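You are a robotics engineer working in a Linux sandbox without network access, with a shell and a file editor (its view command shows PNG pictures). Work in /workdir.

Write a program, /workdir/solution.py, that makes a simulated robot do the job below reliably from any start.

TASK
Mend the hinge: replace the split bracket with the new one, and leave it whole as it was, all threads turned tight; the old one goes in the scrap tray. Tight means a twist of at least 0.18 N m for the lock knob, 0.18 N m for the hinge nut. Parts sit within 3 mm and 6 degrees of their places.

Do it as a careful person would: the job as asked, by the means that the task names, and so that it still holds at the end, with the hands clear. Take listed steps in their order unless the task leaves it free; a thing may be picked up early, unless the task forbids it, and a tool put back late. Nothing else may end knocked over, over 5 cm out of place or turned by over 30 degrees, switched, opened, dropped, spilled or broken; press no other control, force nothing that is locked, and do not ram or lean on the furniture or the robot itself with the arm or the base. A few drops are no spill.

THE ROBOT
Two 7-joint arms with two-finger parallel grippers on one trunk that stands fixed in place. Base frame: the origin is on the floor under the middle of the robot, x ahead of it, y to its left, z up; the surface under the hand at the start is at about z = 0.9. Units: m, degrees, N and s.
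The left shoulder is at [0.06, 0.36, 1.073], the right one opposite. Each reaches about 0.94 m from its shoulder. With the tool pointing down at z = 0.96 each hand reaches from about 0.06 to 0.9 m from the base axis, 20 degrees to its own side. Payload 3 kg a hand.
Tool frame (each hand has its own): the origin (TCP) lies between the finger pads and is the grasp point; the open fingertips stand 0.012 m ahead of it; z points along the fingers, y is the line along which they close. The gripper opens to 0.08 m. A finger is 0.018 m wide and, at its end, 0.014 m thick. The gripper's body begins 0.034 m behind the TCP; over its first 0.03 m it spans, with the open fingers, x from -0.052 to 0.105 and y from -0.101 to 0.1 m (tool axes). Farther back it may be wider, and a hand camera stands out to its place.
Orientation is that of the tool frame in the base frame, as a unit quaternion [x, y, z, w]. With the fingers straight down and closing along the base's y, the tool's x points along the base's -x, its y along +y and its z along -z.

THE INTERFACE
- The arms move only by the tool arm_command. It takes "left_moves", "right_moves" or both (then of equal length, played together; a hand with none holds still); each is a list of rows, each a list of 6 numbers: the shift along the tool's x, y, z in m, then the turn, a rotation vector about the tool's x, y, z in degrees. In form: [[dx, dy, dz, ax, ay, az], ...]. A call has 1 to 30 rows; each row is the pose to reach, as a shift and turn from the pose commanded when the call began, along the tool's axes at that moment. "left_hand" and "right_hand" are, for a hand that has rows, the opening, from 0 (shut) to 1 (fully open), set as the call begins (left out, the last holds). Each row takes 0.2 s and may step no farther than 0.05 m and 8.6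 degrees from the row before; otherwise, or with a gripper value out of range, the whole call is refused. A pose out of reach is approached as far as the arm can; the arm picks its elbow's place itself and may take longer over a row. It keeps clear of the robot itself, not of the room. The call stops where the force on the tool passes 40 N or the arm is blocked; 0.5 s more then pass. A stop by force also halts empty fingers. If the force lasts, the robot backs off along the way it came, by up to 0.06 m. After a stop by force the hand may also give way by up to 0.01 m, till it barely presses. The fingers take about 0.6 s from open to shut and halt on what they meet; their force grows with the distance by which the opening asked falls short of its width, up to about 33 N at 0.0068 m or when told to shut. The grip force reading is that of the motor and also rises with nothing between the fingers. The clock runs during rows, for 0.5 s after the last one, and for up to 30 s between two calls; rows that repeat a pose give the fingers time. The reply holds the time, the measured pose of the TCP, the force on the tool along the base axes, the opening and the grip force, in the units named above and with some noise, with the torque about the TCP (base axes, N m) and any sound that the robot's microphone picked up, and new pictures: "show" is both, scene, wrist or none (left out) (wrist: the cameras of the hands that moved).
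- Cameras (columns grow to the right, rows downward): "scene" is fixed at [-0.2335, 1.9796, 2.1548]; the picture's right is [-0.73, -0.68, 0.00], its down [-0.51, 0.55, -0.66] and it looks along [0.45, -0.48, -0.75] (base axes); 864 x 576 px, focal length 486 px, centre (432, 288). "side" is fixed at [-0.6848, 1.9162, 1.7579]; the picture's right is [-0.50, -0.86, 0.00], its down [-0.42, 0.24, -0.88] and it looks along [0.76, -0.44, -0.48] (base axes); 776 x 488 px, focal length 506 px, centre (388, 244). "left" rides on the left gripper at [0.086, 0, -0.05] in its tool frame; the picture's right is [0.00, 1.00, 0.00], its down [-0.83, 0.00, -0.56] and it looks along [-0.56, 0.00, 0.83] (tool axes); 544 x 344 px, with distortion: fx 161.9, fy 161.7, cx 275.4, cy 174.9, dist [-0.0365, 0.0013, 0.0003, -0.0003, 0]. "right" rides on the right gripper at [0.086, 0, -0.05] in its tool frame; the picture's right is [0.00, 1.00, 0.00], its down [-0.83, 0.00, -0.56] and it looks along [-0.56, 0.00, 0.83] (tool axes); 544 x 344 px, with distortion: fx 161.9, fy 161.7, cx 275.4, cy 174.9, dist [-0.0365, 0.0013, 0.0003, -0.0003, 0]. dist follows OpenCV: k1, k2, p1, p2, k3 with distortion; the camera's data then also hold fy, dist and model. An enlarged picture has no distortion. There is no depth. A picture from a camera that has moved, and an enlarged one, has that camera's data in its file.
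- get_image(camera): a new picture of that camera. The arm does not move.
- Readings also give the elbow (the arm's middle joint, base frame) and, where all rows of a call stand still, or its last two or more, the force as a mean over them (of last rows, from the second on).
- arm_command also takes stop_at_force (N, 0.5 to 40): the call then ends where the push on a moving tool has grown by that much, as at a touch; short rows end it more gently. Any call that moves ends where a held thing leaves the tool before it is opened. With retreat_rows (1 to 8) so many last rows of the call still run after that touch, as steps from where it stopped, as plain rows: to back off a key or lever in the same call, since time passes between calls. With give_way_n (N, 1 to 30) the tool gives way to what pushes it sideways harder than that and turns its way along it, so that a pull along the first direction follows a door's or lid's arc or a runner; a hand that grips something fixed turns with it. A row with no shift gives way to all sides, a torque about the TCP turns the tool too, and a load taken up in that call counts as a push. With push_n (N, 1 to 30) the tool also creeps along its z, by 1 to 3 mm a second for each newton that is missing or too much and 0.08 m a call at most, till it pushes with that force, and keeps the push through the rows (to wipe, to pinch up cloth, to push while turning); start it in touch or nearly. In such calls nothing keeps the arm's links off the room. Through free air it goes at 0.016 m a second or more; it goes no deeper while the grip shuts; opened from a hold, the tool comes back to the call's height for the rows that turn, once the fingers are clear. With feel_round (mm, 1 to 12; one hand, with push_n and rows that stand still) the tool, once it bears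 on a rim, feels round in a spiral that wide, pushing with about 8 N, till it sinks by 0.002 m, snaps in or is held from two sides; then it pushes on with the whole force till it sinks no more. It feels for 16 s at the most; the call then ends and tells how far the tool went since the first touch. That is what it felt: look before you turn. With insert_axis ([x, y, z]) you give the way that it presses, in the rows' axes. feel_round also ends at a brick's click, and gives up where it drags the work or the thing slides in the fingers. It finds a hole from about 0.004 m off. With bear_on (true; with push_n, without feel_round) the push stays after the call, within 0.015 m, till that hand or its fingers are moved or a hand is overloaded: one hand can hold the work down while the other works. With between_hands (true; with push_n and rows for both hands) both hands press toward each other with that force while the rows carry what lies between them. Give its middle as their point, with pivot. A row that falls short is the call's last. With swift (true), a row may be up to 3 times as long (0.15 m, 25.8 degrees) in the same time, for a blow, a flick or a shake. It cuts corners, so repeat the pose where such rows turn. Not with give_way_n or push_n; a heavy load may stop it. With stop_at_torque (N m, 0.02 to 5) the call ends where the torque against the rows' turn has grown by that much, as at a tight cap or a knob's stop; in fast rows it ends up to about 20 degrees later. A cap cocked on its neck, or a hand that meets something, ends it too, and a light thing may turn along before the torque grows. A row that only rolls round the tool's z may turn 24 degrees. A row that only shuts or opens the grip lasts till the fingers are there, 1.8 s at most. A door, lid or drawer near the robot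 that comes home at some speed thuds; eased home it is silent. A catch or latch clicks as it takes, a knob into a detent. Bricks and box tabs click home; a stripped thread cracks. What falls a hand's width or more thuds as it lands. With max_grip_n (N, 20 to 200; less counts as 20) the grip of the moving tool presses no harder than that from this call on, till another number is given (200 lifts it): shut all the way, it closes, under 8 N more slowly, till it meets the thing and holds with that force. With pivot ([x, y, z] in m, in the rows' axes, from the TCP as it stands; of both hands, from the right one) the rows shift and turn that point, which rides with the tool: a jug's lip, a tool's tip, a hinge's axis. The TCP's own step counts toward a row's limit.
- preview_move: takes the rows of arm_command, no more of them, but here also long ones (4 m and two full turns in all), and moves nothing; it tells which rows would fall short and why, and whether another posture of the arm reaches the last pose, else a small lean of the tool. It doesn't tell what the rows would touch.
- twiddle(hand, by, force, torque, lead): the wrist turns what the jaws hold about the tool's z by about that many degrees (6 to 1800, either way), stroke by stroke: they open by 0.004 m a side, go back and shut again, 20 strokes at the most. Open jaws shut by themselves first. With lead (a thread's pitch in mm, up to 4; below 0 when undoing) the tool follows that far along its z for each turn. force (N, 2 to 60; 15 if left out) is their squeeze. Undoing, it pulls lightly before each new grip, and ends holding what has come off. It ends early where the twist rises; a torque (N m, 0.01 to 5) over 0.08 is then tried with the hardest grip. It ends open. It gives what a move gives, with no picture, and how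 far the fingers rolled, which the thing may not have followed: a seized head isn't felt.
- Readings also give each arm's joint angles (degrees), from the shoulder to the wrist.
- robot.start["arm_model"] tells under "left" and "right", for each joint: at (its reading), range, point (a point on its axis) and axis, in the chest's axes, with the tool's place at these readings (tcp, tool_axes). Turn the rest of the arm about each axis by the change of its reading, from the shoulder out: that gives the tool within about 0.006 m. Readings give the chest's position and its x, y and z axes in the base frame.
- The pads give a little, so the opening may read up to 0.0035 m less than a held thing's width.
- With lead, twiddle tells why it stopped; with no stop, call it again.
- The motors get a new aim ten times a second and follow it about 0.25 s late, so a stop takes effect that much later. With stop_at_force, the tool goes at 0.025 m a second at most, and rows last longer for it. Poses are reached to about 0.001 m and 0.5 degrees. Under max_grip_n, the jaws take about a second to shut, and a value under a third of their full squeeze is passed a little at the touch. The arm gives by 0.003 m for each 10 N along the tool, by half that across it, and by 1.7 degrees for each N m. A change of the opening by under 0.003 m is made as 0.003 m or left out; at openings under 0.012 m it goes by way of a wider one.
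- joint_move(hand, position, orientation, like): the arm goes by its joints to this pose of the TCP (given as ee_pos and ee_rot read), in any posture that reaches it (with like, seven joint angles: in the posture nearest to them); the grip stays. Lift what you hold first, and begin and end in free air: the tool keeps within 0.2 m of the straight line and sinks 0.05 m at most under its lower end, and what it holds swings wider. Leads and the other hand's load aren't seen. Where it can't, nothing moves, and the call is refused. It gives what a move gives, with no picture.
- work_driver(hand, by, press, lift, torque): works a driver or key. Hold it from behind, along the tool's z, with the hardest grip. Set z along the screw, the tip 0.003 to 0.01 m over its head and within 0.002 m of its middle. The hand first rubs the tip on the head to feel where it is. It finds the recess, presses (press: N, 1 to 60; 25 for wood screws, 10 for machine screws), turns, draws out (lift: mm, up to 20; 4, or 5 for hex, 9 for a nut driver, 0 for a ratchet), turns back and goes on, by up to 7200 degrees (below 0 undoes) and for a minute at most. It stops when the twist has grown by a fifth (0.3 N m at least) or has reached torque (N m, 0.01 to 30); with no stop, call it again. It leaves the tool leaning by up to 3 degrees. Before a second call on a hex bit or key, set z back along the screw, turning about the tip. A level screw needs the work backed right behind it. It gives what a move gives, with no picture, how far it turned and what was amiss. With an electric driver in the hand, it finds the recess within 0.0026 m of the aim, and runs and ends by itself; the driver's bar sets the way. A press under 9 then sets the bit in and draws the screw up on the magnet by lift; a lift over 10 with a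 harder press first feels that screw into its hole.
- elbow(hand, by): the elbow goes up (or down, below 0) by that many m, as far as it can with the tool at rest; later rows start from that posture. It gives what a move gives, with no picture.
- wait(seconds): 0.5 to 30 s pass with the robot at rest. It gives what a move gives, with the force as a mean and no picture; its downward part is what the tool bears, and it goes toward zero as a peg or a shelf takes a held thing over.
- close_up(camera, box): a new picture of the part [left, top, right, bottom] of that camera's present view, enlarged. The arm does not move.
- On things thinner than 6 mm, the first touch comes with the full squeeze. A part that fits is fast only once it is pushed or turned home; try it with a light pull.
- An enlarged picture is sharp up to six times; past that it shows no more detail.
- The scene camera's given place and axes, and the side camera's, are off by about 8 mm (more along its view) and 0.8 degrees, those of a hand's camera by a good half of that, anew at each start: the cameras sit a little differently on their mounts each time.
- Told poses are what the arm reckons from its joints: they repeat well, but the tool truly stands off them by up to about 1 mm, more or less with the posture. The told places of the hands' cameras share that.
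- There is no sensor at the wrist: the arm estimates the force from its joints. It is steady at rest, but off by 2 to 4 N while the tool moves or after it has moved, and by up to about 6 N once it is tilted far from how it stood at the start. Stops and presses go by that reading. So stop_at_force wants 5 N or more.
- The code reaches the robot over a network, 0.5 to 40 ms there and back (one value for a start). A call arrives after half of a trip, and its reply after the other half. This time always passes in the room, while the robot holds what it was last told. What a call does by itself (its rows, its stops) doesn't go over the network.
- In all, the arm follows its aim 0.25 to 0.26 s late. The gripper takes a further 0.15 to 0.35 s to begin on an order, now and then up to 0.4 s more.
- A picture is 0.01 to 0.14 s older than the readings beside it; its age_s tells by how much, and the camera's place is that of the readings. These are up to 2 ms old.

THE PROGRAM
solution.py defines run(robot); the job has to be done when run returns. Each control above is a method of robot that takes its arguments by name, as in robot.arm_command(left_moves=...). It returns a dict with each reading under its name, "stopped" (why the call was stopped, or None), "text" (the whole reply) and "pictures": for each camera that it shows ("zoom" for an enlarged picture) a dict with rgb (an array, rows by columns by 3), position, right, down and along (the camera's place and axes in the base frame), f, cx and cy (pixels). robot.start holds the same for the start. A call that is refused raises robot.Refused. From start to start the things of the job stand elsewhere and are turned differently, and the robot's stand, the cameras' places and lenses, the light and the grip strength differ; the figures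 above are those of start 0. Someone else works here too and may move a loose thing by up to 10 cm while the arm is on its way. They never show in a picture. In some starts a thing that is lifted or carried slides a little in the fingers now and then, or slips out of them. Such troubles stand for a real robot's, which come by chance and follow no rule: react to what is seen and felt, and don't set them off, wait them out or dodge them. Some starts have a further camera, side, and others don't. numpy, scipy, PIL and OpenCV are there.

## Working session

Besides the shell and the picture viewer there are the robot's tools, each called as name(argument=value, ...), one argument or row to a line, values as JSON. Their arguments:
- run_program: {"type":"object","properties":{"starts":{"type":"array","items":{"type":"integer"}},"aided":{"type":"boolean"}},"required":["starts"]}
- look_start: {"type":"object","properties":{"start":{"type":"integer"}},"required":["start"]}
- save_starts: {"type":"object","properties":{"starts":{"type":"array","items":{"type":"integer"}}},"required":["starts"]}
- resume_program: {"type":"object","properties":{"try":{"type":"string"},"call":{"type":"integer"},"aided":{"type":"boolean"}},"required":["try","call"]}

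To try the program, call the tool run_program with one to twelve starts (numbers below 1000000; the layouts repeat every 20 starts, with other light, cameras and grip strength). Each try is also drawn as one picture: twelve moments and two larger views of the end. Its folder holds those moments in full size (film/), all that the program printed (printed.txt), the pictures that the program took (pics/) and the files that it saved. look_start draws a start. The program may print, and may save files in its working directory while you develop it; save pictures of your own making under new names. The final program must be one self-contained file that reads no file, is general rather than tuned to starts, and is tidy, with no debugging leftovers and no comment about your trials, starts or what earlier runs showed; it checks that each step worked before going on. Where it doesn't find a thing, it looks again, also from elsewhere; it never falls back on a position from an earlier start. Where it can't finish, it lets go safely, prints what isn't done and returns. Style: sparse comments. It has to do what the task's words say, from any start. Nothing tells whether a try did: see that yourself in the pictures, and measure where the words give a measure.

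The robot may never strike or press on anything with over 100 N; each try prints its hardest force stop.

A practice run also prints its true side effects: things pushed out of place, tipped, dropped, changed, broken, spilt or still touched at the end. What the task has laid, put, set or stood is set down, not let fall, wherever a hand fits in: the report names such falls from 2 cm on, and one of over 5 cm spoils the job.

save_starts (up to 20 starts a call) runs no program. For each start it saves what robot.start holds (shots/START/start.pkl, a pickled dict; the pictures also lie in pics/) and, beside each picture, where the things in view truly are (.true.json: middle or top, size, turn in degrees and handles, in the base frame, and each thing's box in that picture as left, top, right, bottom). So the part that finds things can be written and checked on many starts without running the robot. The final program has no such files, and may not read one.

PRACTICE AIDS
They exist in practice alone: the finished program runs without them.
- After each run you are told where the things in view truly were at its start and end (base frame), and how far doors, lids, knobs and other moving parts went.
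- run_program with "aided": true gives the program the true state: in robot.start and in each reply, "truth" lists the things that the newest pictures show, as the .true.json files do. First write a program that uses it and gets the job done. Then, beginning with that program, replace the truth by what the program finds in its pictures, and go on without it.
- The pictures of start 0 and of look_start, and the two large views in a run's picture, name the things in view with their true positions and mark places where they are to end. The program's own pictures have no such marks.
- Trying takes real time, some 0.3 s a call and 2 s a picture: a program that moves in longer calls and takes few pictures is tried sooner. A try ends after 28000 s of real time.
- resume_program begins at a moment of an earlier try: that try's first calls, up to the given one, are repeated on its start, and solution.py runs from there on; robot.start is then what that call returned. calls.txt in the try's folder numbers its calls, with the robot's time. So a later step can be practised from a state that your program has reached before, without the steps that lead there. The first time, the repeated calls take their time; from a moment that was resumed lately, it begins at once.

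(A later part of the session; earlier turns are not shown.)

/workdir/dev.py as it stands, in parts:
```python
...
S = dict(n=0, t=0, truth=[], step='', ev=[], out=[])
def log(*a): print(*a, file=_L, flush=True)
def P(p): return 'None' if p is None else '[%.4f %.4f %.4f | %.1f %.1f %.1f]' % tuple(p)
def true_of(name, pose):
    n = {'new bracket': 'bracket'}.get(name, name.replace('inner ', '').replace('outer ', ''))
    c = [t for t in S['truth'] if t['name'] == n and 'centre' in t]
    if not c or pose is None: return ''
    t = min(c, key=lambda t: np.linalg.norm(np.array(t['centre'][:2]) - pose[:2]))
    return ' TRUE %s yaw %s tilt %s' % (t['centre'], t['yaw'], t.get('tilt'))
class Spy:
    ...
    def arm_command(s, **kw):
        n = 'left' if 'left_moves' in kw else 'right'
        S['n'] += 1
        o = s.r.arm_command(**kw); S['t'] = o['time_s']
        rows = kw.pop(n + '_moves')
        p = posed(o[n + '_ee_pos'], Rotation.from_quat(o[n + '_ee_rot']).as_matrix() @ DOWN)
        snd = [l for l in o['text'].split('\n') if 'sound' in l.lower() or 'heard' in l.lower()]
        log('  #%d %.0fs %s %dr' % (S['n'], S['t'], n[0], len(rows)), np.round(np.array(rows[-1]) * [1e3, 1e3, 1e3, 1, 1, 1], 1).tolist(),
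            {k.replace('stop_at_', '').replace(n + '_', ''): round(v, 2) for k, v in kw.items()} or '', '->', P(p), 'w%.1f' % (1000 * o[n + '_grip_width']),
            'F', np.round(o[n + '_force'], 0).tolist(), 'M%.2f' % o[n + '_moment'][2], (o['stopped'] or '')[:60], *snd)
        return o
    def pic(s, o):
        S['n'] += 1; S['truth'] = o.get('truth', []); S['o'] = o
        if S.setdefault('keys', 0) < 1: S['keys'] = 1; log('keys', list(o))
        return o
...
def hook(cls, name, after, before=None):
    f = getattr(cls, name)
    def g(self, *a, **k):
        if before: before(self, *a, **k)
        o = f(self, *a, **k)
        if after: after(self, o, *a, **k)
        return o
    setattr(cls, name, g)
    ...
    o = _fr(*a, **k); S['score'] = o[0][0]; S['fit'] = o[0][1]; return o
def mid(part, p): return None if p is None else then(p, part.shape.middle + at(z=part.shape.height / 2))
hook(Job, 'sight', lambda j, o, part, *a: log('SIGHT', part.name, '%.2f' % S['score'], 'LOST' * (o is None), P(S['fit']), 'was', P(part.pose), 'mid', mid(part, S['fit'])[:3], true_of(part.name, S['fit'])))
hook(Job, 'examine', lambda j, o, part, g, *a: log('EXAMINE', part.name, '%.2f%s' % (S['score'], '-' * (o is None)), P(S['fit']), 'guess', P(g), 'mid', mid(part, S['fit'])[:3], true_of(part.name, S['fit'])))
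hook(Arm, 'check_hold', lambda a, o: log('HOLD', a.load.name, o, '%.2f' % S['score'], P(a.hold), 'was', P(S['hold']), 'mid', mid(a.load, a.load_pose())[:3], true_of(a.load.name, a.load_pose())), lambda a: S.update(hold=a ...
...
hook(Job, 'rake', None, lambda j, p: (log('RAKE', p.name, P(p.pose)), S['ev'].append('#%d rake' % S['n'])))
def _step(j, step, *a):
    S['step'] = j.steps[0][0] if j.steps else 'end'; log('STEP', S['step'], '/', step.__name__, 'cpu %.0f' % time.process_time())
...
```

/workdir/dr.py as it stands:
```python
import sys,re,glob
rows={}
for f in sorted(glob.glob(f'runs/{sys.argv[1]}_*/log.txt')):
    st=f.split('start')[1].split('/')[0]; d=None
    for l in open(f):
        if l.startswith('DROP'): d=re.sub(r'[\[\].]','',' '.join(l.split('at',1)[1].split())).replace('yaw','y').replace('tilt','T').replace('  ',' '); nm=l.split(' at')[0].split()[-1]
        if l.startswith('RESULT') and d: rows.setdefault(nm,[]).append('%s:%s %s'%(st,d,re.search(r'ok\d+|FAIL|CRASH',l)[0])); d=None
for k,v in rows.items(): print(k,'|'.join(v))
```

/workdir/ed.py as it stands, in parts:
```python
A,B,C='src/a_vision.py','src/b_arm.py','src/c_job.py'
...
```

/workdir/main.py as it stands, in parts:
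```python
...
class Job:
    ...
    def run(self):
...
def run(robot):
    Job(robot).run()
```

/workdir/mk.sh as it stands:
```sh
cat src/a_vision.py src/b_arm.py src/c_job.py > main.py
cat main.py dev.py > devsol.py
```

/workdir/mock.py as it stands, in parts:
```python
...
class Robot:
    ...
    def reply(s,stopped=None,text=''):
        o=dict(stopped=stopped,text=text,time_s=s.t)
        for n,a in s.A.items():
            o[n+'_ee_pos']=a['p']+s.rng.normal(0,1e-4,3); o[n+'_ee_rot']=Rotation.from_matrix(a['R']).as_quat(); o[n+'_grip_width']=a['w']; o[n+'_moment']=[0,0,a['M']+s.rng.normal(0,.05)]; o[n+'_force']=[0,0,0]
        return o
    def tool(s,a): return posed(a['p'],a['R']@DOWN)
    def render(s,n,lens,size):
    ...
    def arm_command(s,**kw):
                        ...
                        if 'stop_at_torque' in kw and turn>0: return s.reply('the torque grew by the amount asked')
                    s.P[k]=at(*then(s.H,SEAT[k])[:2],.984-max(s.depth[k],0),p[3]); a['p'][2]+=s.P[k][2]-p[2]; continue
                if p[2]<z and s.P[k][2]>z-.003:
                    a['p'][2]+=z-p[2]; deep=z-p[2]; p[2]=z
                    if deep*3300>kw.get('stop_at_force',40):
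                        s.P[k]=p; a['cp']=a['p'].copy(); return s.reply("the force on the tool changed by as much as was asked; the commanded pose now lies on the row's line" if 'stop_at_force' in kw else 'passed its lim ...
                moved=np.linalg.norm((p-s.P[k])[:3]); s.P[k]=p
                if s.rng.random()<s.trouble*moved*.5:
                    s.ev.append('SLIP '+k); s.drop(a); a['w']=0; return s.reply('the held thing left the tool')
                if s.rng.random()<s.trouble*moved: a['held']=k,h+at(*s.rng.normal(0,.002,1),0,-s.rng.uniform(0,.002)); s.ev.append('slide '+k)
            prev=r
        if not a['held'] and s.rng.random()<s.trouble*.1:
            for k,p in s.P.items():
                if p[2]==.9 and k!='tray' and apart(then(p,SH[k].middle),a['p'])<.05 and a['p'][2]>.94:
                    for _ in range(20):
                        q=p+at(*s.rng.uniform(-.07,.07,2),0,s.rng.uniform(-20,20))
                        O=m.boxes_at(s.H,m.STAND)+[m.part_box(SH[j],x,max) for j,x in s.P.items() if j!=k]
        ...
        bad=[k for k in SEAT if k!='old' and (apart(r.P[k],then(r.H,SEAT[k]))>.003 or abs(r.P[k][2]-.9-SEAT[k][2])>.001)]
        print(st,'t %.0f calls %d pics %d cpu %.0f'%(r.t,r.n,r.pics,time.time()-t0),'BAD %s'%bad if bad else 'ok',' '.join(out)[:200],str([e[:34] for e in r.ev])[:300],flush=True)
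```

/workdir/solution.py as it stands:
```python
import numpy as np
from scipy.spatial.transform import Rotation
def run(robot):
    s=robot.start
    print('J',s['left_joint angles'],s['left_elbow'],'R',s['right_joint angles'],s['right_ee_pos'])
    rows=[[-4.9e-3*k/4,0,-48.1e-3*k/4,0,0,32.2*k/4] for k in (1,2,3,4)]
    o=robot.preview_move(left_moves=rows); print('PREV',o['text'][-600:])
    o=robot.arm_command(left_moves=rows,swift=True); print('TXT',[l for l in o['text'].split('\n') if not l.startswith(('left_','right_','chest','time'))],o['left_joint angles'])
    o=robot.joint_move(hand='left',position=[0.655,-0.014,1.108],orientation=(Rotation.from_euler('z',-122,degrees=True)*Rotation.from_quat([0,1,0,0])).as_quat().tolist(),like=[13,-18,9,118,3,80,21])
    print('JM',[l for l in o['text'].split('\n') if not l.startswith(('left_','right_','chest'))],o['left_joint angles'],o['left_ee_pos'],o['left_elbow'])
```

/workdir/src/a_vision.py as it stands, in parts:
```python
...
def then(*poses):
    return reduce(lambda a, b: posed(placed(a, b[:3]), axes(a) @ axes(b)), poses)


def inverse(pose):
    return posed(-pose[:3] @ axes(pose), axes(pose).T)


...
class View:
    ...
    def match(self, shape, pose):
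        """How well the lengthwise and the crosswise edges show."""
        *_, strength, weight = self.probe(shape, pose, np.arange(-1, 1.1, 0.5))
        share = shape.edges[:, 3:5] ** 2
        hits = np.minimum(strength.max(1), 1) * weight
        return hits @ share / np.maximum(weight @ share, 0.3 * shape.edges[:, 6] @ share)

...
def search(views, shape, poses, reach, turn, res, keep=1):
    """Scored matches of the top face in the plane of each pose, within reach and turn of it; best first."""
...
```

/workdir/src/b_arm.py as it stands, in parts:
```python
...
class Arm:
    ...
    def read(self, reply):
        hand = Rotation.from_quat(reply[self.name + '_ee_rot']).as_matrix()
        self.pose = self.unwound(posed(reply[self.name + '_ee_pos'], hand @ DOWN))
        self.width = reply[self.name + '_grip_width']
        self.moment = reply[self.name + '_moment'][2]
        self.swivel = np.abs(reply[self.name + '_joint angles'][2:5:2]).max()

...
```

```bash
cd /workdir && cat ed.py && python3 - <<'E'
s=open('mock.py').read()
s=s.replace("o[n+'_force']=[0,0,0]","o[n+'_force']=[0,0,0]; o[n+'_joint angles']=[0,0,a.get('j3',0),100,0,80,0]")
s=s.replace("    def tool(s,a):","""    def joint_move(s,hand,position,orientation,like):
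        a=s.A[hand]; a['p']=np.array(position); a['cp']=a['p'].copy(); a['R']=Rotation.from_quat(orientation).as_matrix(); a['j3']=0; s.ev.append('JM'); return s.reply()
    def tool(s,a):""")
s=s.replace("s.ev.append('SLIP '+k);","s.ev.append('SLIP '+k); a['j3']=90*(s.rng.random()<.3);")
open('mock.py','w').write(s)
s=open('dev.py').read()
s=s.replace("""'M%.2f' % o[n + '_moment'][2], ""","""'M%.2f' % o[n + '_moment'][2], 'J%d,%d,%d' % tuple(o[n + '_joint angles'][0:5:2]), """)
s=s.replace("    def pic(s, o):","""    def joint_move(s, **kw):
        S['n'] += 1; S['ev'].append('#%d jm' % S['n'])
        try: o = s.r.joint_move(**kw)
        except s.Refused as e: log('  #%d JOINT refused' % S['n'], e); raise
        log('  #%d JOINT' % S['n'], kw['hand'], o[kw['hand'] + '_joint angles'], o['stopped']); return o
    def pic(s, o):""")
s=s.replace("def mid(part, p)","""_fa = fit_any
def fit_any(*a, **k):
    o = _fa(*a, **k); b = max(o, key=lambda x: x[0]); log('ANY %.2f' % b[0], P(b[1]), 'flat %.2f' % S['score']); return o
def mid(part, p)""")
s=s.replace("""P(S['fit']), 'guess', P(g), 'mid', mid(part, S['fit'])[:3], true_of(part.name, S['fit'])))""","""P(S['fit'] if o is None else o), 'guess', P(g), 'mid', mid(part, S['fit'] if o is None else o)[:3], true_of(part.name, S['fit'] if o is None else o)))""")
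s=s.replace("def _step(","""hook(Job, 'turn_up', lambda j, o, p: log('TURNED', o), lambda j, p: (log('TURN_UP', p.name, P(p.pose)), S['ev'].append('#%d turn' % S['n'])))
hook(Job, 'clear_lane', lambda j, o, p, w: log('LANE', o, w))
def _step(""")
open('dev.py','w').write(s)
E
sh mk.sh; export OMP_NUM_THREADS=1; (timeout 550 python3 mock.py 0 0 1 2 3 > t1.txt 2>&1 &  timeout 550 python3 mock.py 1 4 5 6 > t2.txt 2>&1; wait); cat t1.txt t2.txt
```

```text
A,B,C='src/a_vision.py','src/b_arm.py','src/c_job.py'
def sub(f,a,b):
    s=open(f).read(); assert s.count(a)==1,(f,a[:60],s.count(a)); open(f,'w').write(s.replace(a,b))
def between(f,a,b,new):
    s=open(f).read(); i=s.index(a); j=s.index(b,i); open(f,'w').write(s[:i]+new+s[j:])
0 t 736 calls 414 pics 112 cpu 47 ok out:R inn:R loc:L hin:L' spa:L' han:L' fri:L' spl:R new:L' fri:L spa:L' han:L' hin:L' loc:L inn:L out:L []
1 t 718 calls 394 pics 110 cpu 44 ok out:R inn:R loc:L hin:L' spa:L' han:L' fri:L' spl:R new:L' fri:L spa:L' han:L' hin:L' loc:L inn:L out:L []
2 t 730 calls 399 pics 110 cpu 44 ok out:R inn:R loc:L hin:L' spa:L' han:R fri:R spl:R new:L' fri:R spa:L' han:L' hin:L' loc:L inn:L out:L []
3 t 774 calls 447 pics 122 cpu 47 ok out:R inn:R loc:L hin:L' spa:L' han:L' fri:L' spl:R new:L new:L' fri:L spa:L' han:L' hin:L' loc:L inn:L out:L []
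4 t 843 calls 484 pics 143 cpu 111 ok out:R inn:R loc:R hin:R spa:R han:R fri:R spl:R new:L' new:L' fri:R spa:R spa:R han:L' hin:L' loc:L loc:L inn:L inn:L out:L ['MOVE new', 'MOVE nutB', 'slide handle', 'MOVE handle', 'slide old', 'MOVE new', "! the new bracket isn't where it w", 'slide new', 'SLIP spacer', 'fall spacer 0.030', '! slipped out of the fingers', 'slide handle', 'slide cheek', 'MOVE knob', '! the fingers missed the lock knob', 'SLIP nutA', 'fal
5 t 769 calls 410 pics 144 cpu 190 BAD ['nutA', 'nutB', 'knob', 'cheek', 'spacer', 'handle'] out:R inn:R loc:R loc:R loc:R hin:R spa:R han:R fri:R spl:R new:R0.11' new:L0.05' new:R fri:R spa:R hin:R [' no good grip on the spacer block.', 'slide nutB', 'MOVE nutA', 'MOVE nutB', 'SLIP knob', 'fall knob 0.038', '! slipped out of the fingers', 'JM', 'SLIP knob', 'fall knob 0.004', '! slipped out of the fingers', 'slide knob', 'MOVE knob', 'MOVE handle', 'slide old', 'slide old', 'slide old', 'SLIP 
```

```bash
cd /workdir && export OMP_NUM_THREADS=1; sed -i 's/str(\[e\[:34\] for e in r.ev\])\[:300\]/str([e[:34] for e in r.ev if e[:4] not in ("slid","fall")])[:int(__import__("os").environ.get("W",300))]/' mock.py; cat > t.py <<'E'
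import mock, main as m, numpy as np, sys
from mock import *
np.set_printoptions(precision=3,suppress=True,linewidth=200)
r=Robot(int(sys.argv[1]),1); J=m.Job(r)
def hk(name):
    f=getattr(J,name)
    def g(*a,**k):
        o=f(*a,**k)
        if any('spacer' in getattr(x,'name','') for x in a) and J.steps[0][0].startswith('fit'):
            print(name,r.ev[-3:],[x for x in a if isinstance(x,np.ndarray)],'->',o if not isinstance(o,tuple) else [getattr(x,'name',x) for x in o],'true',then(inverse(r.H),r.P['spacer']))
        return o
    setattr(J,name,g)
for n in ('examine','choose_grip','rake','clear_lane','lay_aside','take'): hk(n)
J.run()
E
timeout 500 python3 t.py 5 2>&1 | cut -c1-260 | tail -40
```

```text
choose_grip ['MOVE new', 'MOVE new', 'slide new'] [] -> ['right', array([0.   , 0.   , 0.018, 0.   , 0.   , 0.   ]), np.True_] true [  0.172   0.093   0.    -89.975   0.      0.   ]
take ['MOVE new', 'MOVE new', 'slide new'] [array([0.   , 0.   , 0.018, 0.   , 0.   , 0.   ])] -> None true [  0.172   0.093   0.035 -89.975   0.      0.   ]
examine ['SLIP spacer', 'fall spacer 0.093', 'JM'] [array([ 0.574,  0.024,  0.994, 61.482,  0.   ,  0.   ])] -> [ 0.574  0.025  0.9   62.802  0.     0.   ] true [  0.115   0.03    0.    -28.487   0.      0.   ]
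choose_grip ['SLIP spacer', 'fall spacer 0.093', 'JM'] [] -> None true [  0.115   0.03    0.    -28.487   0.      0.   ]
clear_lane ['SLIP spacer', 'fall spacer 0.093', 'JM'] [array([-0.106,  0.   ,  0.   ])] -> True true [  0.115   0.03    0.    -28.487   0.      0.   ]
rake ['SLIP spacer', 'fall spacer 0.093', 'JM'] [] -> None true [  0.115   0.03    0.    -28.487   0.      0.   ]
examine ['fall spacer 0.093', 'JM', 'MOVE cheek'] [array([ 0.574,  0.025,  0.9  , 62.802,  0.   ,  0.   ])] -> [ 0.575  0.025  0.9   62.43   0.     0.   ] true [  0.115   0.03    0.    -28.487   0.      0.   ]
choose_grip ['fall spacer 0.093', 'JM', 'MOVE cheek'] [] -> None true [  0.115   0.03    0.    -28.487   0.      0.   ]
clear_lane ['fall spacer 0.093', 'JM', 'MOVE cheek'] [array([-0.107,  0.   ,  0.   ])] -> False true [  0.115   0.03    0.    -28.487   0.      0.   ]
rake ['fall spacer 0.093', 'JM', 'MOVE cheek'] [] -> None true [  0.115   0.03    0.    -28.487   0.      0.   ]
examine ['fall spacer 0.093', 'JM', 'MOVE cheek'] [array([ 0.468,  0.025,  0.9  , 62.43 ,  0.   ,  0.   ])] -> [ 0.575  0.025  0.9   62.219  0.     0.   ] true [  0.115   0.03    0.    -28.487   0.      0.   ]
choose_grip ['fall spacer 0.093', 'JM', 'MOVE cheek'] [] -> None true [  0.115   0.03    0.    -28.487   0.      0.   ]
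clear_lane ['fall spacer 0.093', 'JM', 'MOVE cheek'] [array([-0.107,  0.   ,  0.   ])] -> False true [  0.115   0.03    0.    -28.487   0.      0.   ]
rake ['fall spacer 0.093', 'JM', 'MOVE cheek'] [] -> None true [  0.115   0.03    0.    -28.487   0.      0.   ]
examine ['fall spacer 0.093', 'JM', 'MOVE cheek'] [array([ 0.468,  0.025,  0.9  , 62.219,  0.   ,  0.   ])] -> [ 0.575  0.025  0.9   62.24   0.     0.   ] true [  0.115   0.03    0.    -28.487   0.      0.   ]
choose_grip ['fall spacer 0.093', 'JM', 'MOVE cheek'] [] -> None true [  0.115   0.03    0.    -28.487   0.      0.   ]
clear_lane ['fall spacer 0.093', 'JM', 'MOVE cheek'] [array([-0.107,  0.   ,  0.   ])] -> False true [  0.115   0.03    0.    -28.487   0.      0.   ]
rake ['fall spacer 0.093', 'JM', 'MOVE cheek'] [] -> None true [  0.115   0.03    0.    -28.487   0.      0.   ]
examine ['fall spacer 0.093', 'JM', 'MOVE cheek'] [array([ 0.468,  0.025,  0.9  , 62.24 ,  0.   ,  0.   ])] -> [ 0.575  0.025  0.9   62.239  0.     0.   ] true [  0.115   0.03    0.    -28.487   0.      0.   ]
choose_grip ['fall spacer 0.093', 'JM', 'MOVE cheek'] [] -> None true [  0.115   0.03    0.    -28.487   0.      0.   ]
clear_lane ['fall spacer 0.093', 'JM', 'MOVE cheek'] [array([-0.107,  0.   ,  0.   ])] -> False true [  0.115   0.03    0.    -28.487   0.      0.   ]
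rake ['fall spacer 0.093', 'JM', 'MOVE cheek'] [] -> None true [  0.115   0.03    0.    -28.487   0.      0.   ]
examine ['fall spacer 0.093', 'JM', 'MOVE cheek'] [array([ 0.468,  0.025,  0.9  , 62.239,  0.   ,  0.   ])] -> [ 0.575  0.025  0.9   62.23   0.     0.   ] true [  0.115   0.03    0.    -28.487   0.      0.   ]
choose_grip ['fall spacer 0.093', 'JM', 'MOVE cheek'] [] -> None true [  0.115   0.03    0.    -28.487   0.      0.   ]
clear_lane ['fall spacer 0.093', 'JM', 'MOVE cheek'] [array([-0.107,  0.   ,  0.   ])] -> False true [  0.115   0.03    0.    -28.487   0.      0.   ]
rake ['fall spacer 0.093', 'JM', 'MOVE cheek'] [] -> None true [  0.115   0.03    0.    -28.487   0.      0.   ]
examine ['fall spacer 0.093', 'JM', 'MOVE cheek'] [array([ 0.468,  0.025,  0.9  , 62.23 ,  0.   ,  0.   ])] -> [ 0.575  0.025  0.9   62.206  0.     0.   ] true [  0.115   0.03    0.    -28.487   0.      0.   ]
choose_grip ['fall spacer 0.093', 'JM', 'MOVE cheek'] [] -> None true [  0.115   0.03    0.    -28.487   0.      0.   ]
clear_lane ['fall spacer 0.093', 'JM', 'MOVE cheek'] [array([-0.107,  0.   ,  0.   ])] -> False true [  0.115   0.03    0.    -28.487   0.      0.   ]
rake ['fall spacer 0.093', 'JM', 'MOVE cheek'] [] -> None true [  0.115   0.03    0.    -28.487   0.      0.   ]
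Stopped: no good grip on the spacer block. Not done: fit the spacer block, fit the handle arm, fit the hinge cheek, fit the lock knob, fit the inner hinge nut, fit the outer hinge nut.
```

```bash
cd /workdir && (cat devsol.py exp_drop.py; echo "SEED=0; WHEN=('take off','scrap'); STOP='fit'; GUESSES=4") > solution.py
```

```text
(no output)
```

run_program(
  starts=[10,11,12,13,14,15],
  aided=true,
)

```text
start 10: the program ran to its end; ended at 891 s after 542 calls; force stops 0; side effects: none; picture: runs/012_start10/film.png
truly, at the start (base frame, m): bracket middle [0.494, 0.295, 0.914], turned 45.0 degrees; spacer block middle [0.555, 0.047, 0.959], turned -90.0 degrees; handle arm middle [0.555, -0.114, 0.963], turned -90.0 degrees; hinge cheek middle [0.555, 0.014, 0.974], turned -90.0 degrees; lock knob middle [0.555, -0.042, 0.99], turned -90.0 degrees; hinge nut middle [0.555, 0.018, 0.986], turned -90.0 degrees; hinge nut middle [0.555, 0.076, 0.986], turned -90.0 degrees; split bracket middle [0.555, 0.037, 0.934], turned -90.0 degrees; hinge scrap top [0.49, -0.39, 0.904], turned -90.0 degrees; hinge stand middle [0.555, 0.015, 0.943], turned -90.0 degrees; scrap tray middle [0.49, -0.39, 0.915], turned -90.0 degrees; sanding block middle [0.72, -0.3, 0.915], turned -10.0 degrees; cracked cart bracket middle [0.73, 0.251, 0.919], turned -82.0 degrees; black filler strip middle [0.75, -0.196, 0.907], turned 9.0 degrees; black filler strip middle [0.75, -0.174, 0.907], turned 6.0 degrees; black filler strip middle [0.75, -0.152, 0.907], turned 3.0 degrees
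truly, at the end (base frame, m): bracket middle [0.494, 0.295, 0.914], turned 45.0 degrees; friction ring middle [0.505, -0.065, 0.912], turned -75.0 degrees; spacer block middle [0.579, 0.272, 0.911], turned 180.0 degrees; handle arm middle [0.647, -0.093, 0.91], turned -87.0 degrees; hinge cheek middle [0.407, -0.106, 0.904], turned -90.0 degrees; lock knob middle [0.408, 0.329, 0.911], turned 180.0 degrees; split bracket middle [0.492, -0.391, 0.918], turned -90.0 degrees; hinge scrap top [0.49, -0.39, 0.904], turned -90.0 degrees; vice jaw middle [0.423, 0.775, 0.977], slid to 0.0 (shut 0.0, open 0.08); scrap tray middle [0.49, -0.39, 0.915], turned -90.0 degrees; vice screw bar middle [0.312, 0.775, 0.952], turned to 0.0 degrees (shut 0.0, open 200.0); centre punch middle [0.698, 0.5, 0.906], turned -10.0 degrees
truly, parts that move: vice jaw slides from 0 (shut) to 80 (open) mm: 0 at the start, 0 to 0 on the way, 0 at the end; vice screw bar turns from 0 (shut) to 200 (open) degrees: 0 at the start, 0 to 0 on the way, 0 at the end
t 891 nut:ok3 nut:ok5 knob:ok1 chee:ok2 bloc:ok2 arm:ok1 ring:CRASH brac:ok2

start 11: the program ran to its end; ended at 1005 s after 602 calls; force stops 1, the hardest at 40 N; side effects: none; picture: runs/012_start11/film.png
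truly, at the start (base frame, m): bracket middle [0.478, 0.469, 0.914], turned -135.0 degrees; friction ring middle [0.505, 0.01, 0.952], turned -90.0 degrees; spacer block middle [0.505, 0.097, 0.959], turned -90.0 degrees; handle arm middle [0.505, -0.064, 0.963], turned -90.0 degrees; hinge cheek middle [0.505, 0.064, 0.974], turned -90.0 degrees; lock knob middle [0.505, 0.008, 0.99], turned -90.0 degrees; hinge nut middle [0.505, 0.068, 0.986], turned -90.0 degrees; hinge nut middle [0.505, 0.126, 0.986], turned -90.0 degrees; split bracket middle [0.505, 0.087, 0.934], turned -90.0 degrees; hinge scrap top [0.44, -0.34, 0.904], turned -90.0 degrees; sanding block middle [0.67, -0.25, 0.915], turned -10.0 degrees; black filler strip middle [0.7, -0.146, 0.907], turned 9.0 degrees; black filler strip middle [0.7, -0.124, 0.907], turned 6.0 degrees; black filler strip middle [0.7, -0.102, 0.907], turned 3.0 degrees; hinge stand middle [0.505, 0.065, 0.943], turned -90.0 degrees; cracked cart bracket middle [0.68, 0.301, 0.919], turned -82.0 degrees
truly, at the end (base frame, m): bracket middle [0.478, 0.469, 0.914], turned -135.0 degrees; friction ring middle [0.578, -0.031, 0.922], turned -91.0 degrees; spacer block middle [0.351, 0.222, 0.911], turned -90.0 degrees; handle arm middle [0.617, 0.133, 0.91], turned -90.0 degrees; hinge cheek middle [0.438, 0.055, 0.904], turned -93.0 degrees; lock knob middle [0.401, 0.301, 0.911], turned 108.0 degrees; split bracket middle [0.442, -0.341, 0.918], turned -90.0 degrees; hinge scrap top [0.44, -0.34, 0.904], turned -90.0 degrees; scrap tray middle [0.44, -0.34, 0.915], turned -90.0 degrees; vice jaw middle [0.373, 0.825, 0.977], slid to 0.0 (shut 0.0, open 0.08); vice screw bar middle [0.262, 0.825, 0.952], turned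 to 0.0 degrees (shut 0.0, open 200.0); centre punch middle [0.648, 0.55, 0.906], turned -10.0 degrees; burred long bolt middle [0.68, 0.49, 0.906], turned 5.0 degrees
truly, parts that move: vice jaw slides from 0 (shut) to 80 (open) mm: 0 at the start, 0 to 0 on the way, 0 at the end; vice screw bar turns from 0 (shut) to 200 (open) degrees: 0 at the start, 0 to 0 on the way, 0 at the end
t 1005 nut:ok5 nut:CRASH knob:ok3 chee:CRASH bloc:ok2 arm:ok1 ring:CRASH brac:ok3

start 12: the program ran to its end; ended at 814 s after 490 calls; force stops 0; side effects: hinge base tipped; hinge thumb0 on the floor; hinge base was pushed out of place; picture: runs/012_start12/film.png
truly, at the start (base frame, m): bracket middle [0.57, 0.475, 0.914], turned 96.0 degrees; friction ring middle [0.605, 0.06, 0.952], turned -90.0 degrees; spacer block middle [0.605, 0.147, 0.959], turned -90.0 degrees; handle arm middle [0.605, -0.014, 0.963], turned -90.0 degrees; hinge cheek middle [0.605, 0.114, 0.974], turned -90.0 degrees; lock knob middle [0.605, 0.058, 0.99], turned -90.0 degrees; hinge nut middle [0.605, 0.118, 0.986], turned -90.0 degrees; hinge nut middle [0.605, 0.176, 0.986], turned -90.0 degrees; split bracket middle [0.605, 0.137, 0.934], turned -90.0 degrees; hinge scrap top [0.54, -0.29, 0.904], turned -90.0 degrees; hinge stand middle [0.605, 0.115, 0.943], turned -90.0 degrees; scrap tray middle [0.54, -0.29, 0.915], turned -90.0 degrees; sanding block middle [0.77, -0.2, 0.915], turned -10.0 degrees; black filler strip middle [0.8, -0.096, 0.907], turned 9.0 degrees; black filler strip middle [0.8, -0.074, 0.907], turned 6.0 degrees; black filler strip middle [0.8, -0.052, 0.907], turned 3.0 degrees
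truly, at the end (base frame, m): bracket middle [0.57, 0.475, 0.914], turned 96.0 degrees; friction ring middle [0.521, -0.025, 0.904], turned -180.0 degrees; spacer block middle [0.49, 0.233, 0.911], turned 179.0 degrees; handle arm middle [0.457, -0.074, 0.91], turned -90.0 degrees; hinge cheek middle [0.457, 0.114, 0.904], turned -90.0 degrees; lock knob middle [0.499, 0.348, 0.911], turned -107.0 degrees; hinge nut middle [0.543, 0.187, 0.908], turned 103.0 degrees; split bracket middle [0.71, 0.136, 0.926], turned -91.0 degrees; hinge scrap top [0.54, -0.29, 0.904], turned -90.0 degrees; scrap tray middle [0.54, -0.29, 0.915], turned -90.0 degrees; vice screw bar middle [0.362, 0.875, 0.952], turned to 0.0 degrees (shut 0.0, open 200.0); vice jaw middle [0.473, 0.875, 0.977], slid to 0.0 (shut 0.0, open 0.08)
truly, parts that move: vice screw bar turns from 0 (shut) to 200 (open) degrees: 0 at the start, 0 to 0 on the way, 0 at the end; vice jaw slides from 0 (shut) to 80 (open) mm: 0 at the start, 0 to 0 on the way, 0 at the end
t 814 nut:FAIL nut:FAIL knob:ok1 chee:ok2 bloc:ok1 arm:ok2 ring:ok1 brac:FAIL

start 13: the program ran to its end; ended at 1089 s after 623 calls; force stops 0; side effects: hinge cracked was dropped, not set down; picture: runs/012_start13/film.png
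truly, at the start (base frame, m): bracket middle [0.596, 0.352, 0.914], turned -66.0 degrees; friction ring middle [0.655, -0.04, 0.952], turned -90.0 degrees; spacer block middle [0.655, 0.047, 0.959], turned -90.0 degrees; handle arm middle [0.655, -0.113, 0.963], turned -90.0 degrees; hinge cheek middle [0.655, 0.014, 0.974], turned -90.0 degrees; lock knob middle [0.655, -0.041, 0.99], turned -90.0 degrees; hinge nut middle [0.655, 0.018, 0.986], turned -90.0 degrees; hinge nut middle [0.655, 0.076, 0.986], turned -90.0 degrees; split bracket middle [0.655, 0.037, 0.934], turned -90.0 degrees; hinge scrap top [0.59, -0.39, 0.904], turned -90.0 degrees; scrap tray middle [0.59, -0.39, 0.915], turned -90.0 degrees; sanding block middle [0.82, -0.3, 0.915], turned -10.0 degrees; black filler strip middle [0.85, -0.196, 0.907], turned 9.0 degrees; black filler strip middle [0.85, -0.174, 0.907], turned 6.0 degrees; hinge stand middle [0.655, 0.015, 0.943], turned -90.0 degrees; pale plywood board middle [0.85, -0.163, 0.903], turned -90.0 degrees
truly, at the end (base frame, m): bracket middle [0.596, 0.352, 0.914], turned -66.0 degrees; friction ring middle [0.547, 0.037, 0.904], turned -177.0 degrees; spacer block middle [0.74, 0.192, 0.911], turned -180.0 degrees; handle arm middle [0.727, 0.004, 0.91], turned -90.0 degrees; hinge cheek middle [0.747, -0.207, 0.904], turned -90.0 degrees; lock knob middle [0.549, 0.25, 0.911], turned 180.0 degrees; hinge nut middle [0.53, 0.185, 0.908], turned 20.0 degrees; hinge nut middle [0.569, 0.185, 0.908], turned 24.0 degrees; split bracket middle [0.59, 0.004, 0.914], turned -90.0 degrees; hinge scrap top [0.59, -0.39, 0.904], turned -90.0 degrees; vice screw bar middle [0.412, 0.775, 0.952], turned to 0.0 degrees (shut 0.0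, open 200.0); vice jaw middle [0.523, 0.775, 0.977], slid to 0.0 (shut 0.0, open 0.08); scrap tray middle [0.59, -0.39, 0.915], turned -90.0 degrees
truly, parts that move: vice screw bar turns from 0 (shut) to 200 (open) degrees: 0 at the start, 0 to 0 on the way, 0 at the end; vice jaw slides from 0 (shut) to 80 (open) mm: 0 at the start, 0 to 0 on the way, 0 at the end; welder switch turns from -25 (shut) to 25 (open) degrees: -25 at the start, -25 to -25 on the way, -25 at the end
t 1089 nut:ok1 nut:ok3 knob:ok3 chee:ok2 bloc:ok1 arm:FAIL ring:ok1 brac:FAIL

start 14: the program ran to its end; ended at 808 s after 504 calls; force stops 2, the hardest at 40 N; side effects: none; picture: runs/012_start14/film.png
truly, at the start (base frame, m): bracket middle [0.569, 0.468, 0.914], turned 61.0 degrees; friction ring middle [0.655, 0.06, 0.952], turned -90.0 degrees; spacer block middle [0.655, 0.147, 0.959], turned -90.0 degrees; handle arm middle [0.655, -0.014, 0.963], turned -90.0 degrees; hinge cheek middle [0.655, 0.114, 0.974], turned -90.0 degrees; lock knob middle [0.655, 0.058, 0.99], turned -90.0 degrees; hinge nut middle [0.655, 0.118, 0.986], turned -90.0 degrees; hinge nut middle [0.655, 0.176, 0.986], turned -90.0 degrees; split bracket middle [0.655, 0.137, 0.934], turned -90.0 degrees; hinge scrap top [0.59, -0.29, 0.904], turned -90.0 degrees; scrap tray middle [0.59, -0.29, 0.915], turned -90.0 degrees; hinge stand middle [0.655, 0.115, 0.943], turned -90.0 degrees; sanding block middle [0.82, -0.2, 0.915], turned -10.0 degrees; black filler strip middle [0.85, -0.096, 0.907], turned 9.0 degrees; black filler strip middle [0.85, -0.074, 0.907], turned 6.0 degrees; black filler strip middle [0.85, -0.052, 0.907], turned 3.0 degrees
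truly, at the end (base frame, m): bracket middle [0.569, 0.468, 0.914], turned 61.0 degrees; friction ring middle [0.571, -0.045, 0.904], turned 50.0 degrees; spacer block middle [0.54, 0.232, 0.911], turned 180.0 degrees; handle arm middle [0.748, 0.008, 0.91], turned -90.0 degrees; hinge cheek middle [0.595, 0.099, 0.904], turned -89.0 degrees; lock knob middle [0.49, 0.047, 0.914], turned 127.0 degrees; hinge nut middle [0.604, 0.128, 0.916], turned -62.0 degrees; hinge nut middle [0.555, 0.166, 0.908], turned 65.0 degrees; split bracket middle [0.591, -0.291, 0.918], turned -90.0 degrees; hinge scrap top [0.59, -0.29, 0.904], turned -90.0 degrees; vice screw bar middle [0.412, 0.875, 0.952], turned to 0.0 degrees (shut 0.0, open 200.0); scrap tray middle [0.59, -0.29, 0.915], turned -90.0 degrees
truly, parts that move: vice screw bar turns from 0 (shut) to 200 (open) degrees: 0 at the start, 0 to 0 on the way, 0 at the end; vice jaw slides from 0 (shut) to 80 (open) mm: 0 at the start, 0 to 0 on the way, 0 at the end
t 808 nut:CRASH nut:CRASH knob:CRASH chee:FAIL bloc:ok1 arm:ok1 ring:ok8 brac:ok2

start 15: the program ran to its end; ended at 870 s after 540 calls; force stops 0; side effects: none; picture: runs/012_start15/film.png
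truly, at the start (base frame, m): bracket middle [0.57, 0.301, 0.914], turned 40.0 degrees; friction ring middle [0.655, -0.09, 0.952], turned -90.0 degrees; spacer block middle [0.655, -0.003, 0.959], turned -90.0 degrees; handle arm middle [0.655, -0.163, 0.963], turned -90.0 degrees; hinge cheek middle [0.655, -0.036, 0.974], turned -90.0 degrees; lock knob middle [0.655, -0.091, 0.99], turned -90.0 degrees; hinge nut middle [0.655, -0.032, 0.986], turned -90.0 degrees; hinge nut middle [0.655, 0.026, 0.986], turned -90.0 degrees; split bracket middle [0.655, -0.013, 0.934], turned -90.0 degrees; hinge scrap top [0.59, -0.44, 0.904], turned -90.0 degrees; scrap tray middle [0.59, -0.44, 0.915], turned -90.0 degrees; cracked cart bracket middle [0.83, 0.201, 0.919], turned -82.0 degrees; hinge stand middle [0.655, -0.035, 0.943], turned -90.0 degrees; burred long bolt middle [0.83, 0.39, 0.906], turned 5.0 degrees; sanding block middle [0.82, -0.35, 0.915], turned -10.0 degrees; centre punch middle [0.798, 0.45, 0.906], turned -10.0 degrees
truly, at the end (base frame, m): bracket middle [0.57, 0.301, 0.914], turned 40.0 degrees; friction ring middle [0.639, -0.113, 0.923], turned -111.0 degrees; spacer block middle [0.54, 0.082, 0.911], turned -180.0 degrees; handle arm middle [0.505, -0.225, 0.91], turned -89.0 degrees; hinge cheek middle [0.508, -0.036, 0.904], turned -90.0 degrees; lock knob middle [0.53, 0.175, 0.911], turned -164.0 degrees; hinge nut middle [0.53, 0.135, 0.908], turned 19.0 degrees; hinge nut middle [0.57, 0.134, 0.908], turned 17.0 degrees; split bracket middle [0.591, -0.442, 0.918], turned -90.0 degrees; hinge scrap top [0.59, -0.44, 0.904], turned -90.0 degrees; vice screw bar middle [0.412, 0.725, 0.952], turned to 0.0 degrees (shut 0.0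, open 200.0); vice jaw middle [0.523, 0.725, 0.977], slid to 0.0 (shut 0.0, open 0.08); scrap tray middle [0.59, -0.44, 0.915], turned -90.0 degrees
truly, parts that move: vice screw bar turns from 0 (shut) to 200 (open) degrees: 0 at the start, 0 to 0 on the way, 0 at the end; vice jaw slides from 0 (shut) to 80 (open) mm: 0 at the start, 0 to 0 on the way, 0 at the end
t 870 nut:ok6 nut:ok1 knob:ok3 chee:ok3 bloc:ok1 arm:ok3 ring:CRASH brac:ok1
```

```bash
cd /workdir; python3 dr.py 012; for s in 10 11 14 15; do grep -A30 Traceback runs/012_start$s/log.txt | grep -B3 -E '^[A-Za-z]*Error' | cut -c1-170 | tail -4; done; grep -H '^FAIL' runs/012_*/log.txt
```

```text
nut 10:125 65 111 -> 125 66 9 y -30 T 0 ok3|10: 58 11 111 -> 59 10 87 y 150 T 1 ok5|11:116 66 109 -> 118 67 8 y 200 T 0 ok5|11: 58 26 110 -> 57 70 8 y 1570 T 180 CRASH|12:116 32 110 -> 116 33 22 y 160 T 0 FAIL|12: 58 42 110 -> 279 617 -884 y 420 T 107 FAIL|13:117 85 110 -> 117 85 8 y 210 T 0 ok1|13: 57 61 110 -> 57 61 9 y 220 T 0 ok3|14:117 5 110 -> 124 72 11 y -100 T 40 CRASH|14: 59 12 109 -> 58 12 87 y 160 T 1 CRASH|15:116 64 110 -> 117 64 8 y 200 T 0 ok6|15: 58 15 111 -> 59 16 86 y 200 T 0 ok1
knob 10: 1 90 95 -> 2 92 11 y 1260 T 0 ok1|11:-1 59 96 -> 0 60 12 y 1240 T 0 ok3|12: 1 14 95 -> 2 15 90 y 1270 T 0 ok1|13: 1 95 95 -> 2 97 11 y 1270 T 0 ok3|14: 0 51 95 -> 14 65 15 y 840 T 47 CRASH|15: 0 87 95 -> 1 88 11 y 1270 T 0 ok3
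cheek 10: 0 58 95 -> 41 76 4 y -960 T 0 ok2|11: 0 46 96 -> 47 53 12 y -860 T 22 CRASH|12: 0 53 95 -> 52 80 4 y -670 T 0 ok2|13:-0 71 94 -> 53 71 4 y -900 T 0 ok2|14: 0 58 96 -> 39 63 5 y -930 T 0 FAIL|15:-0 68 94 -> 54 68 4 y -900 T 0 ok3
block 10:55 24 95 -> 100 102 12 y -1050 T 180 ok2|11:97 13 95 -> 95 80 19 y -970 T 145 ok2|12:87 1 92 -> 87 -0 59 y -900 T 0 ok1|13:122 47 95 -> 169 99 11 y -1320 T 180 ok1|14:87 -0 86 -> 87 -0 60 y -900 T 0 ok1|15:86 -1 86 -> 88 -1 59 y -900 T 0 ok1
arm 10:-2 12 95 -> -61 28 46 y -610 T 28 ok1|11: 6 -27 95 -> -80 -94 11 y -880 T 180 ok1|12:-18 44 95 -> -93 76 10 y -880 T 0 ok2|13:-18 50 95 -> -85 69 15 y -990 T 20 FAIL|14:-0 1 94 -> -73 1 64 y -900 T 0 ok1|15:-5 12 95 -> -99 106 13 y -780 T 2 ok3
ring 10:-13 12 95 -> -25 50 12 y -750 T 24 CRASH|11:-28 28 96 -> -45 -16 18 y -70 T 180 CRASH|12:-1 0 86 -> 1 -0 52 y -900 T 0 ok1|13: 0 -1 70 -> 0 -1 53 y -900 T 0 ok1|14:-5 5 96 -> -28 61 12 y -760 T 180 ok8|15:-14 14 94 -> -26 23 35 y -890 T 60 CRASH
bracket 10:-0 -1 95 -> 77 -0 35 y -900 T 0 ok2|11:-30 5 94 -> 46 61 22 y -920 T 180 ok3|12:-2 0 95 -> 77 -0 34 y -900 T 0 FAIL|13:-30 4 96 -> 44 65 15 y -900 T 180 FAIL|14:-1 1 48 -> 78 -0 34 y -900 T 0 ok2|15:-0 -0 95 -> 78 0 38 y -900 T 3 ok1
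  File "solution.py", line 991, in turn_up
    rim = placed(part.pose, shape.edges[shape.edges[:, 10] == -1, :3]).mean(0)
                                        ~~~~~~~~~~~^^^^^^^
IndexError: index 10 is out of bounds for axis 1 with size 10
  File "solution.py", line 991, in turn_up
    rim = placed(part.pose, shape.edges[shape.edges[:, 10] == -1, :3]).mean(0)
                                        ~~~~~~~~~~~^^^^^^^
IndexError: index 10 is out of bounds for axis 1 with size 10
  File "solution.py", line 991, in turn_up
    rim = placed(part.pose, shape.edges[shape.edges[:, 10] == -1, :3]).mean(0)
                                        ~~~~~~~~~~~^^^^^^^
IndexError: index 10 is out of bounds for axis 1 with size 10
  File "solution.py", line 991, in turn_up
    rim = placed(part.pose, shape.edges[shape.edges[:, 10] == -1, :3]).mean(0)
                                        ~~~~~~~~~~~^^^^^^^
IndexError: index 10 is out of bounds for axis 1 with size 10
runs/012_start12/log.txt:FAIL the outer hinge nut lies out of reach
runs/012_start12/log.txt:FAIL the inner hinge nut lies out of reach
runs/012_start12/log.txt:FAIL the split bracket wasn't found
runs/012_start13/log.txt:FAIL no place for the handle arm
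runs/012_start13/log.txt:FAIL the handle arm wasn't found
runs/012_start14/log.txt:FAIL the hinge cheek lies out of reach
```

```bash
cd /workdir && sed -i 's/shape.edges\[:, 10\] == -1/shape.edges[:, 9] == -1/' src/c_job.py && cat > ev4.py <<'E'
import sys,re
d=sys.argv[1]; pat=sys.argv[2] if len(sys.argv)>2 else ''; n=0; on=False; w=int(sys.argv[3]) if len(sys.argv)>3 else 170
for l in open(f'runs/{d}/log.txt'):
    m=re.match(r'  #(\d+)',l)
    if m: n=int(m[1])
    if l.startswith('STEP'): on=bool(re.search(pat,l.split('/')[0]))
    if on and re.match('DROP|MISHAP|EXAMINE|ANY|RAKE|TURN|LANE|FAIL|RESULT|TAKE|SIGHT.*LOST|HOLD.*False|  #\d+ JOINT',l):
        l=l.strip(); l=re.sub(r' guess \[[^\]]*\]','',l); l=re.sub(r'(?<![\d.])-?0\.0(?![\d])','0',l)
        l=re.sub(r'(?<![\d.])0\.(\d\d\d)(\d)',r'\1',l); l=re.sub(r'(?<![\d.])1\.(\d\d\d)(\d)',r'1\1',l); l=re.sub(r'(\d)\.\d\b',r'\1',l)
        l=re.sub(r'(outer |inner |hinge |lock |friction |split |new | block| arm)','',l); l=' '.join(l.replace(',','').split())
        print(n,l[:w])
E
python3 ev4.py 012_start12 'nut|scrap the'; python3 ev4.py 012_start10 'nut'
```

```text
54 TAKE nut left [0 75 0] [604 175 978 | 89 0 0]
85 DROP nut at [116. 32. 110.] -> [116. 33. 22.] yaw 16 tilt 0
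85 MISHAP slipped out of the fingers
96 ANY 0.89 [604 117 977 | 15 0 0] flat 0.78
96 EXAMINE nut 0.78 [572 175 914 | -134 0 0] mid [572 175 922] TRUE [0.572 0.176 0.922] yaw 16 tilt 0
96 RAKE nut [572 175 914 | -134 0 0]
96 LANE False [-062 000 0. ]
96 FAIL the nut lies out of reach
96 RESULT take off the nut FAIL ['#87 slipped out of fingers' '#96 rake']
96 TAKE nut left [0 75 0] [604 117 978 | 89 0 0]
130 DROP nut at [ 58. 42. 110.] -> [ 279. 617. -884.] yaw 42 tilt 107
130 MISHAP slipped out of the fingers
141 ANY 0.72 [571 175 913 | 14 0 0] flat 0.55
141 EXAMINE nut 0.55 [576 177 916 | 133 8 -18] mid [573 176 924] TRUE [0.572 0.176 0.922] yaw 16 tilt 0
141 RAKE nut [576 177 916 | 133 8 -18]
141 LANE False [-063 000 0. ]
141 FAIL the nut lies out of reach
141 RESULT take off the nut FAIL ['#132 slipped out of fingers' '#141 rake']
418 EXAMINE scrap tray 0.99 [541 -291 899 | 89 0 0] mid [ 541 -291 914] TRUE [0.54 -0.29 0.915] yaw -90 tilt 0
418 TAKE bracket right [0.07 0 0] [604 059 920 | 89 0 0]
432 DROP bracket at [-2. 0. 95.] -> [77. -0. 34.] yaw -90 tilt 0
432 MISHAP slipped out of the fingers
442 EXAMINE scrap tray 0.97 [541 -291 899 | 89 0 0] mid [ 541 -291 914] TRUE [0.54 -0.29 0.915] yaw -90 tilt 0
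451 ANY 0.71 [610 060 918 | 90 -0 -14] flat 0.73
451 EXAMINE bracket 0.73 [610 060 917 | 90 -0 -13] mid [606 136 931] TRUE [0.605 0.137 0.934] yaw -90 tilt 0
451 RAKE bracket [610 060 917 | 90 -0 -13]
451 LANE False [ 134 -000 -0. ]
454 #454 JOINT left [-27 -39 -0 136 -0 83 -14] None
468 ANY 0.49 [674 062 905 | 88 -6 16] flat 0.47
468 EXAMINE bracket 0.47- [706 059 910 | 87 0 0] mid [710 136 924] TRUE [0.71 0.136 0.926] yaw -91 tilt 100
475 ANY 0.48 [671 044 932 | 89 -1 -84] flat 0.27
475 EXAMINE bracket 0.27- [614 188 912 | 1 0 0] mid [691 191 926] TRUE [0.71 0.136 0.926] yaw -91 tilt 100
482 ANY 0.43 [641 -023 958 | 88 7 83] flat 0.30
482 EXAMINE bracket 0.30- [636 -009 919 | -2 0 0] mid [ 713 -013 0.933 ] TRUE [0.71 0.136 0.926] yaw -91 tilt 100
489 ANY 0.53 [449 068 891 | 90 -4 22] flat 0.31
489 EXAMINE bracket 0.31- [467 194 906 | 5 0 0] mid [543 201 920] TRUE [0.71 0.136 0.926] yaw -91 tilt 100
489 FAIL the bracket wasn't found
489 RESULT scrap the bracket FAIL ['#434 slipped out of fingers' '#451 rake' '#454 jm']
52 TAKE nut right [0 225 0] [554 075 978 | 90 0 0]
89 DROP nut at [125. 65. 111.] -> [125. 66. 9.] yaw -3 tilt 0
89 MISHAP slipped out of the fingers
96 #96 JOINT right [-27 -39 -0 136 -0 83 -14] None
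102 ANY 1.00 [489 085 899 | -90 0 0] flat 1.00
102 EXAMINE nut 1.00 [489 085 899 | -90 0 0] mid [489 085 907] TRUE [0.489 0.085 0.908] yaw -3 tilt 0
105 #105 JOINT right [-26 -39 -1 136 -0 83 -14] None
105 TAKE nut right [0 90 -20] [489 085 899 | -90 0 0]
125 RESULT take off the nut ok3 ['#91 slipped out of fingers' '#96 jm' '#105 jm']
129 #129 JOINT right [-27 -39 -0 136 -0 83 -14] None
129 TAKE nut right [0 225 0] [554 017 978 | 90 0 0]
163 DROP nut at [ 58. 11. 111.] -> [59. 10. 87.] yaw 15 tilt 1
163 MISHAP slipped out of the fingers
171 MISHAP out of reach
172 #172 JOINT right [-27 -39 -0 136 -0 83 -14] None
178 ANY 0.89 [543 019 977 | -45 0 0] flat 0.90
178 EXAMINE nut 0.90 [543 019 977 | -153 0 0] mid [543 019 985] TRUE [0.544 0.019 0.986] yaw 15 tilt 1
181 #181 JOINT right [-26 -39 -1 136 -0 83 -14] None
181 TAKE nut right [0 300 0] [543 019 977 | -153 0 0]
203 RESULT take off the nut ok5 ['#129 jm' '#165 slipped out of fingers' '#171 out of reach' '#172 jm' '#181 jm']/workdir/ev4.py:7: SyntaxWarning: invalid escape sequence '\d'
  if on and re.match('DROP|MISHAP|EXAMINE|ANY|RAKE|TURN|LANE|FAIL|RESULT|TAKE|SIGHT.*LOST|HOLD.*False|  #\d+ JOINT',l):
/workdir/ev4.py:7: SyntaxWarning: invalid escape sequence '\d'
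  if on and re.match('DROP|MISHAP|EXAMINE|ANY|RAKE|TURN|LANE|FAIL|RESULT|TAKE|SIGHT.*LOST|HOLD.*False|  #\d+ JOINT',l):
```

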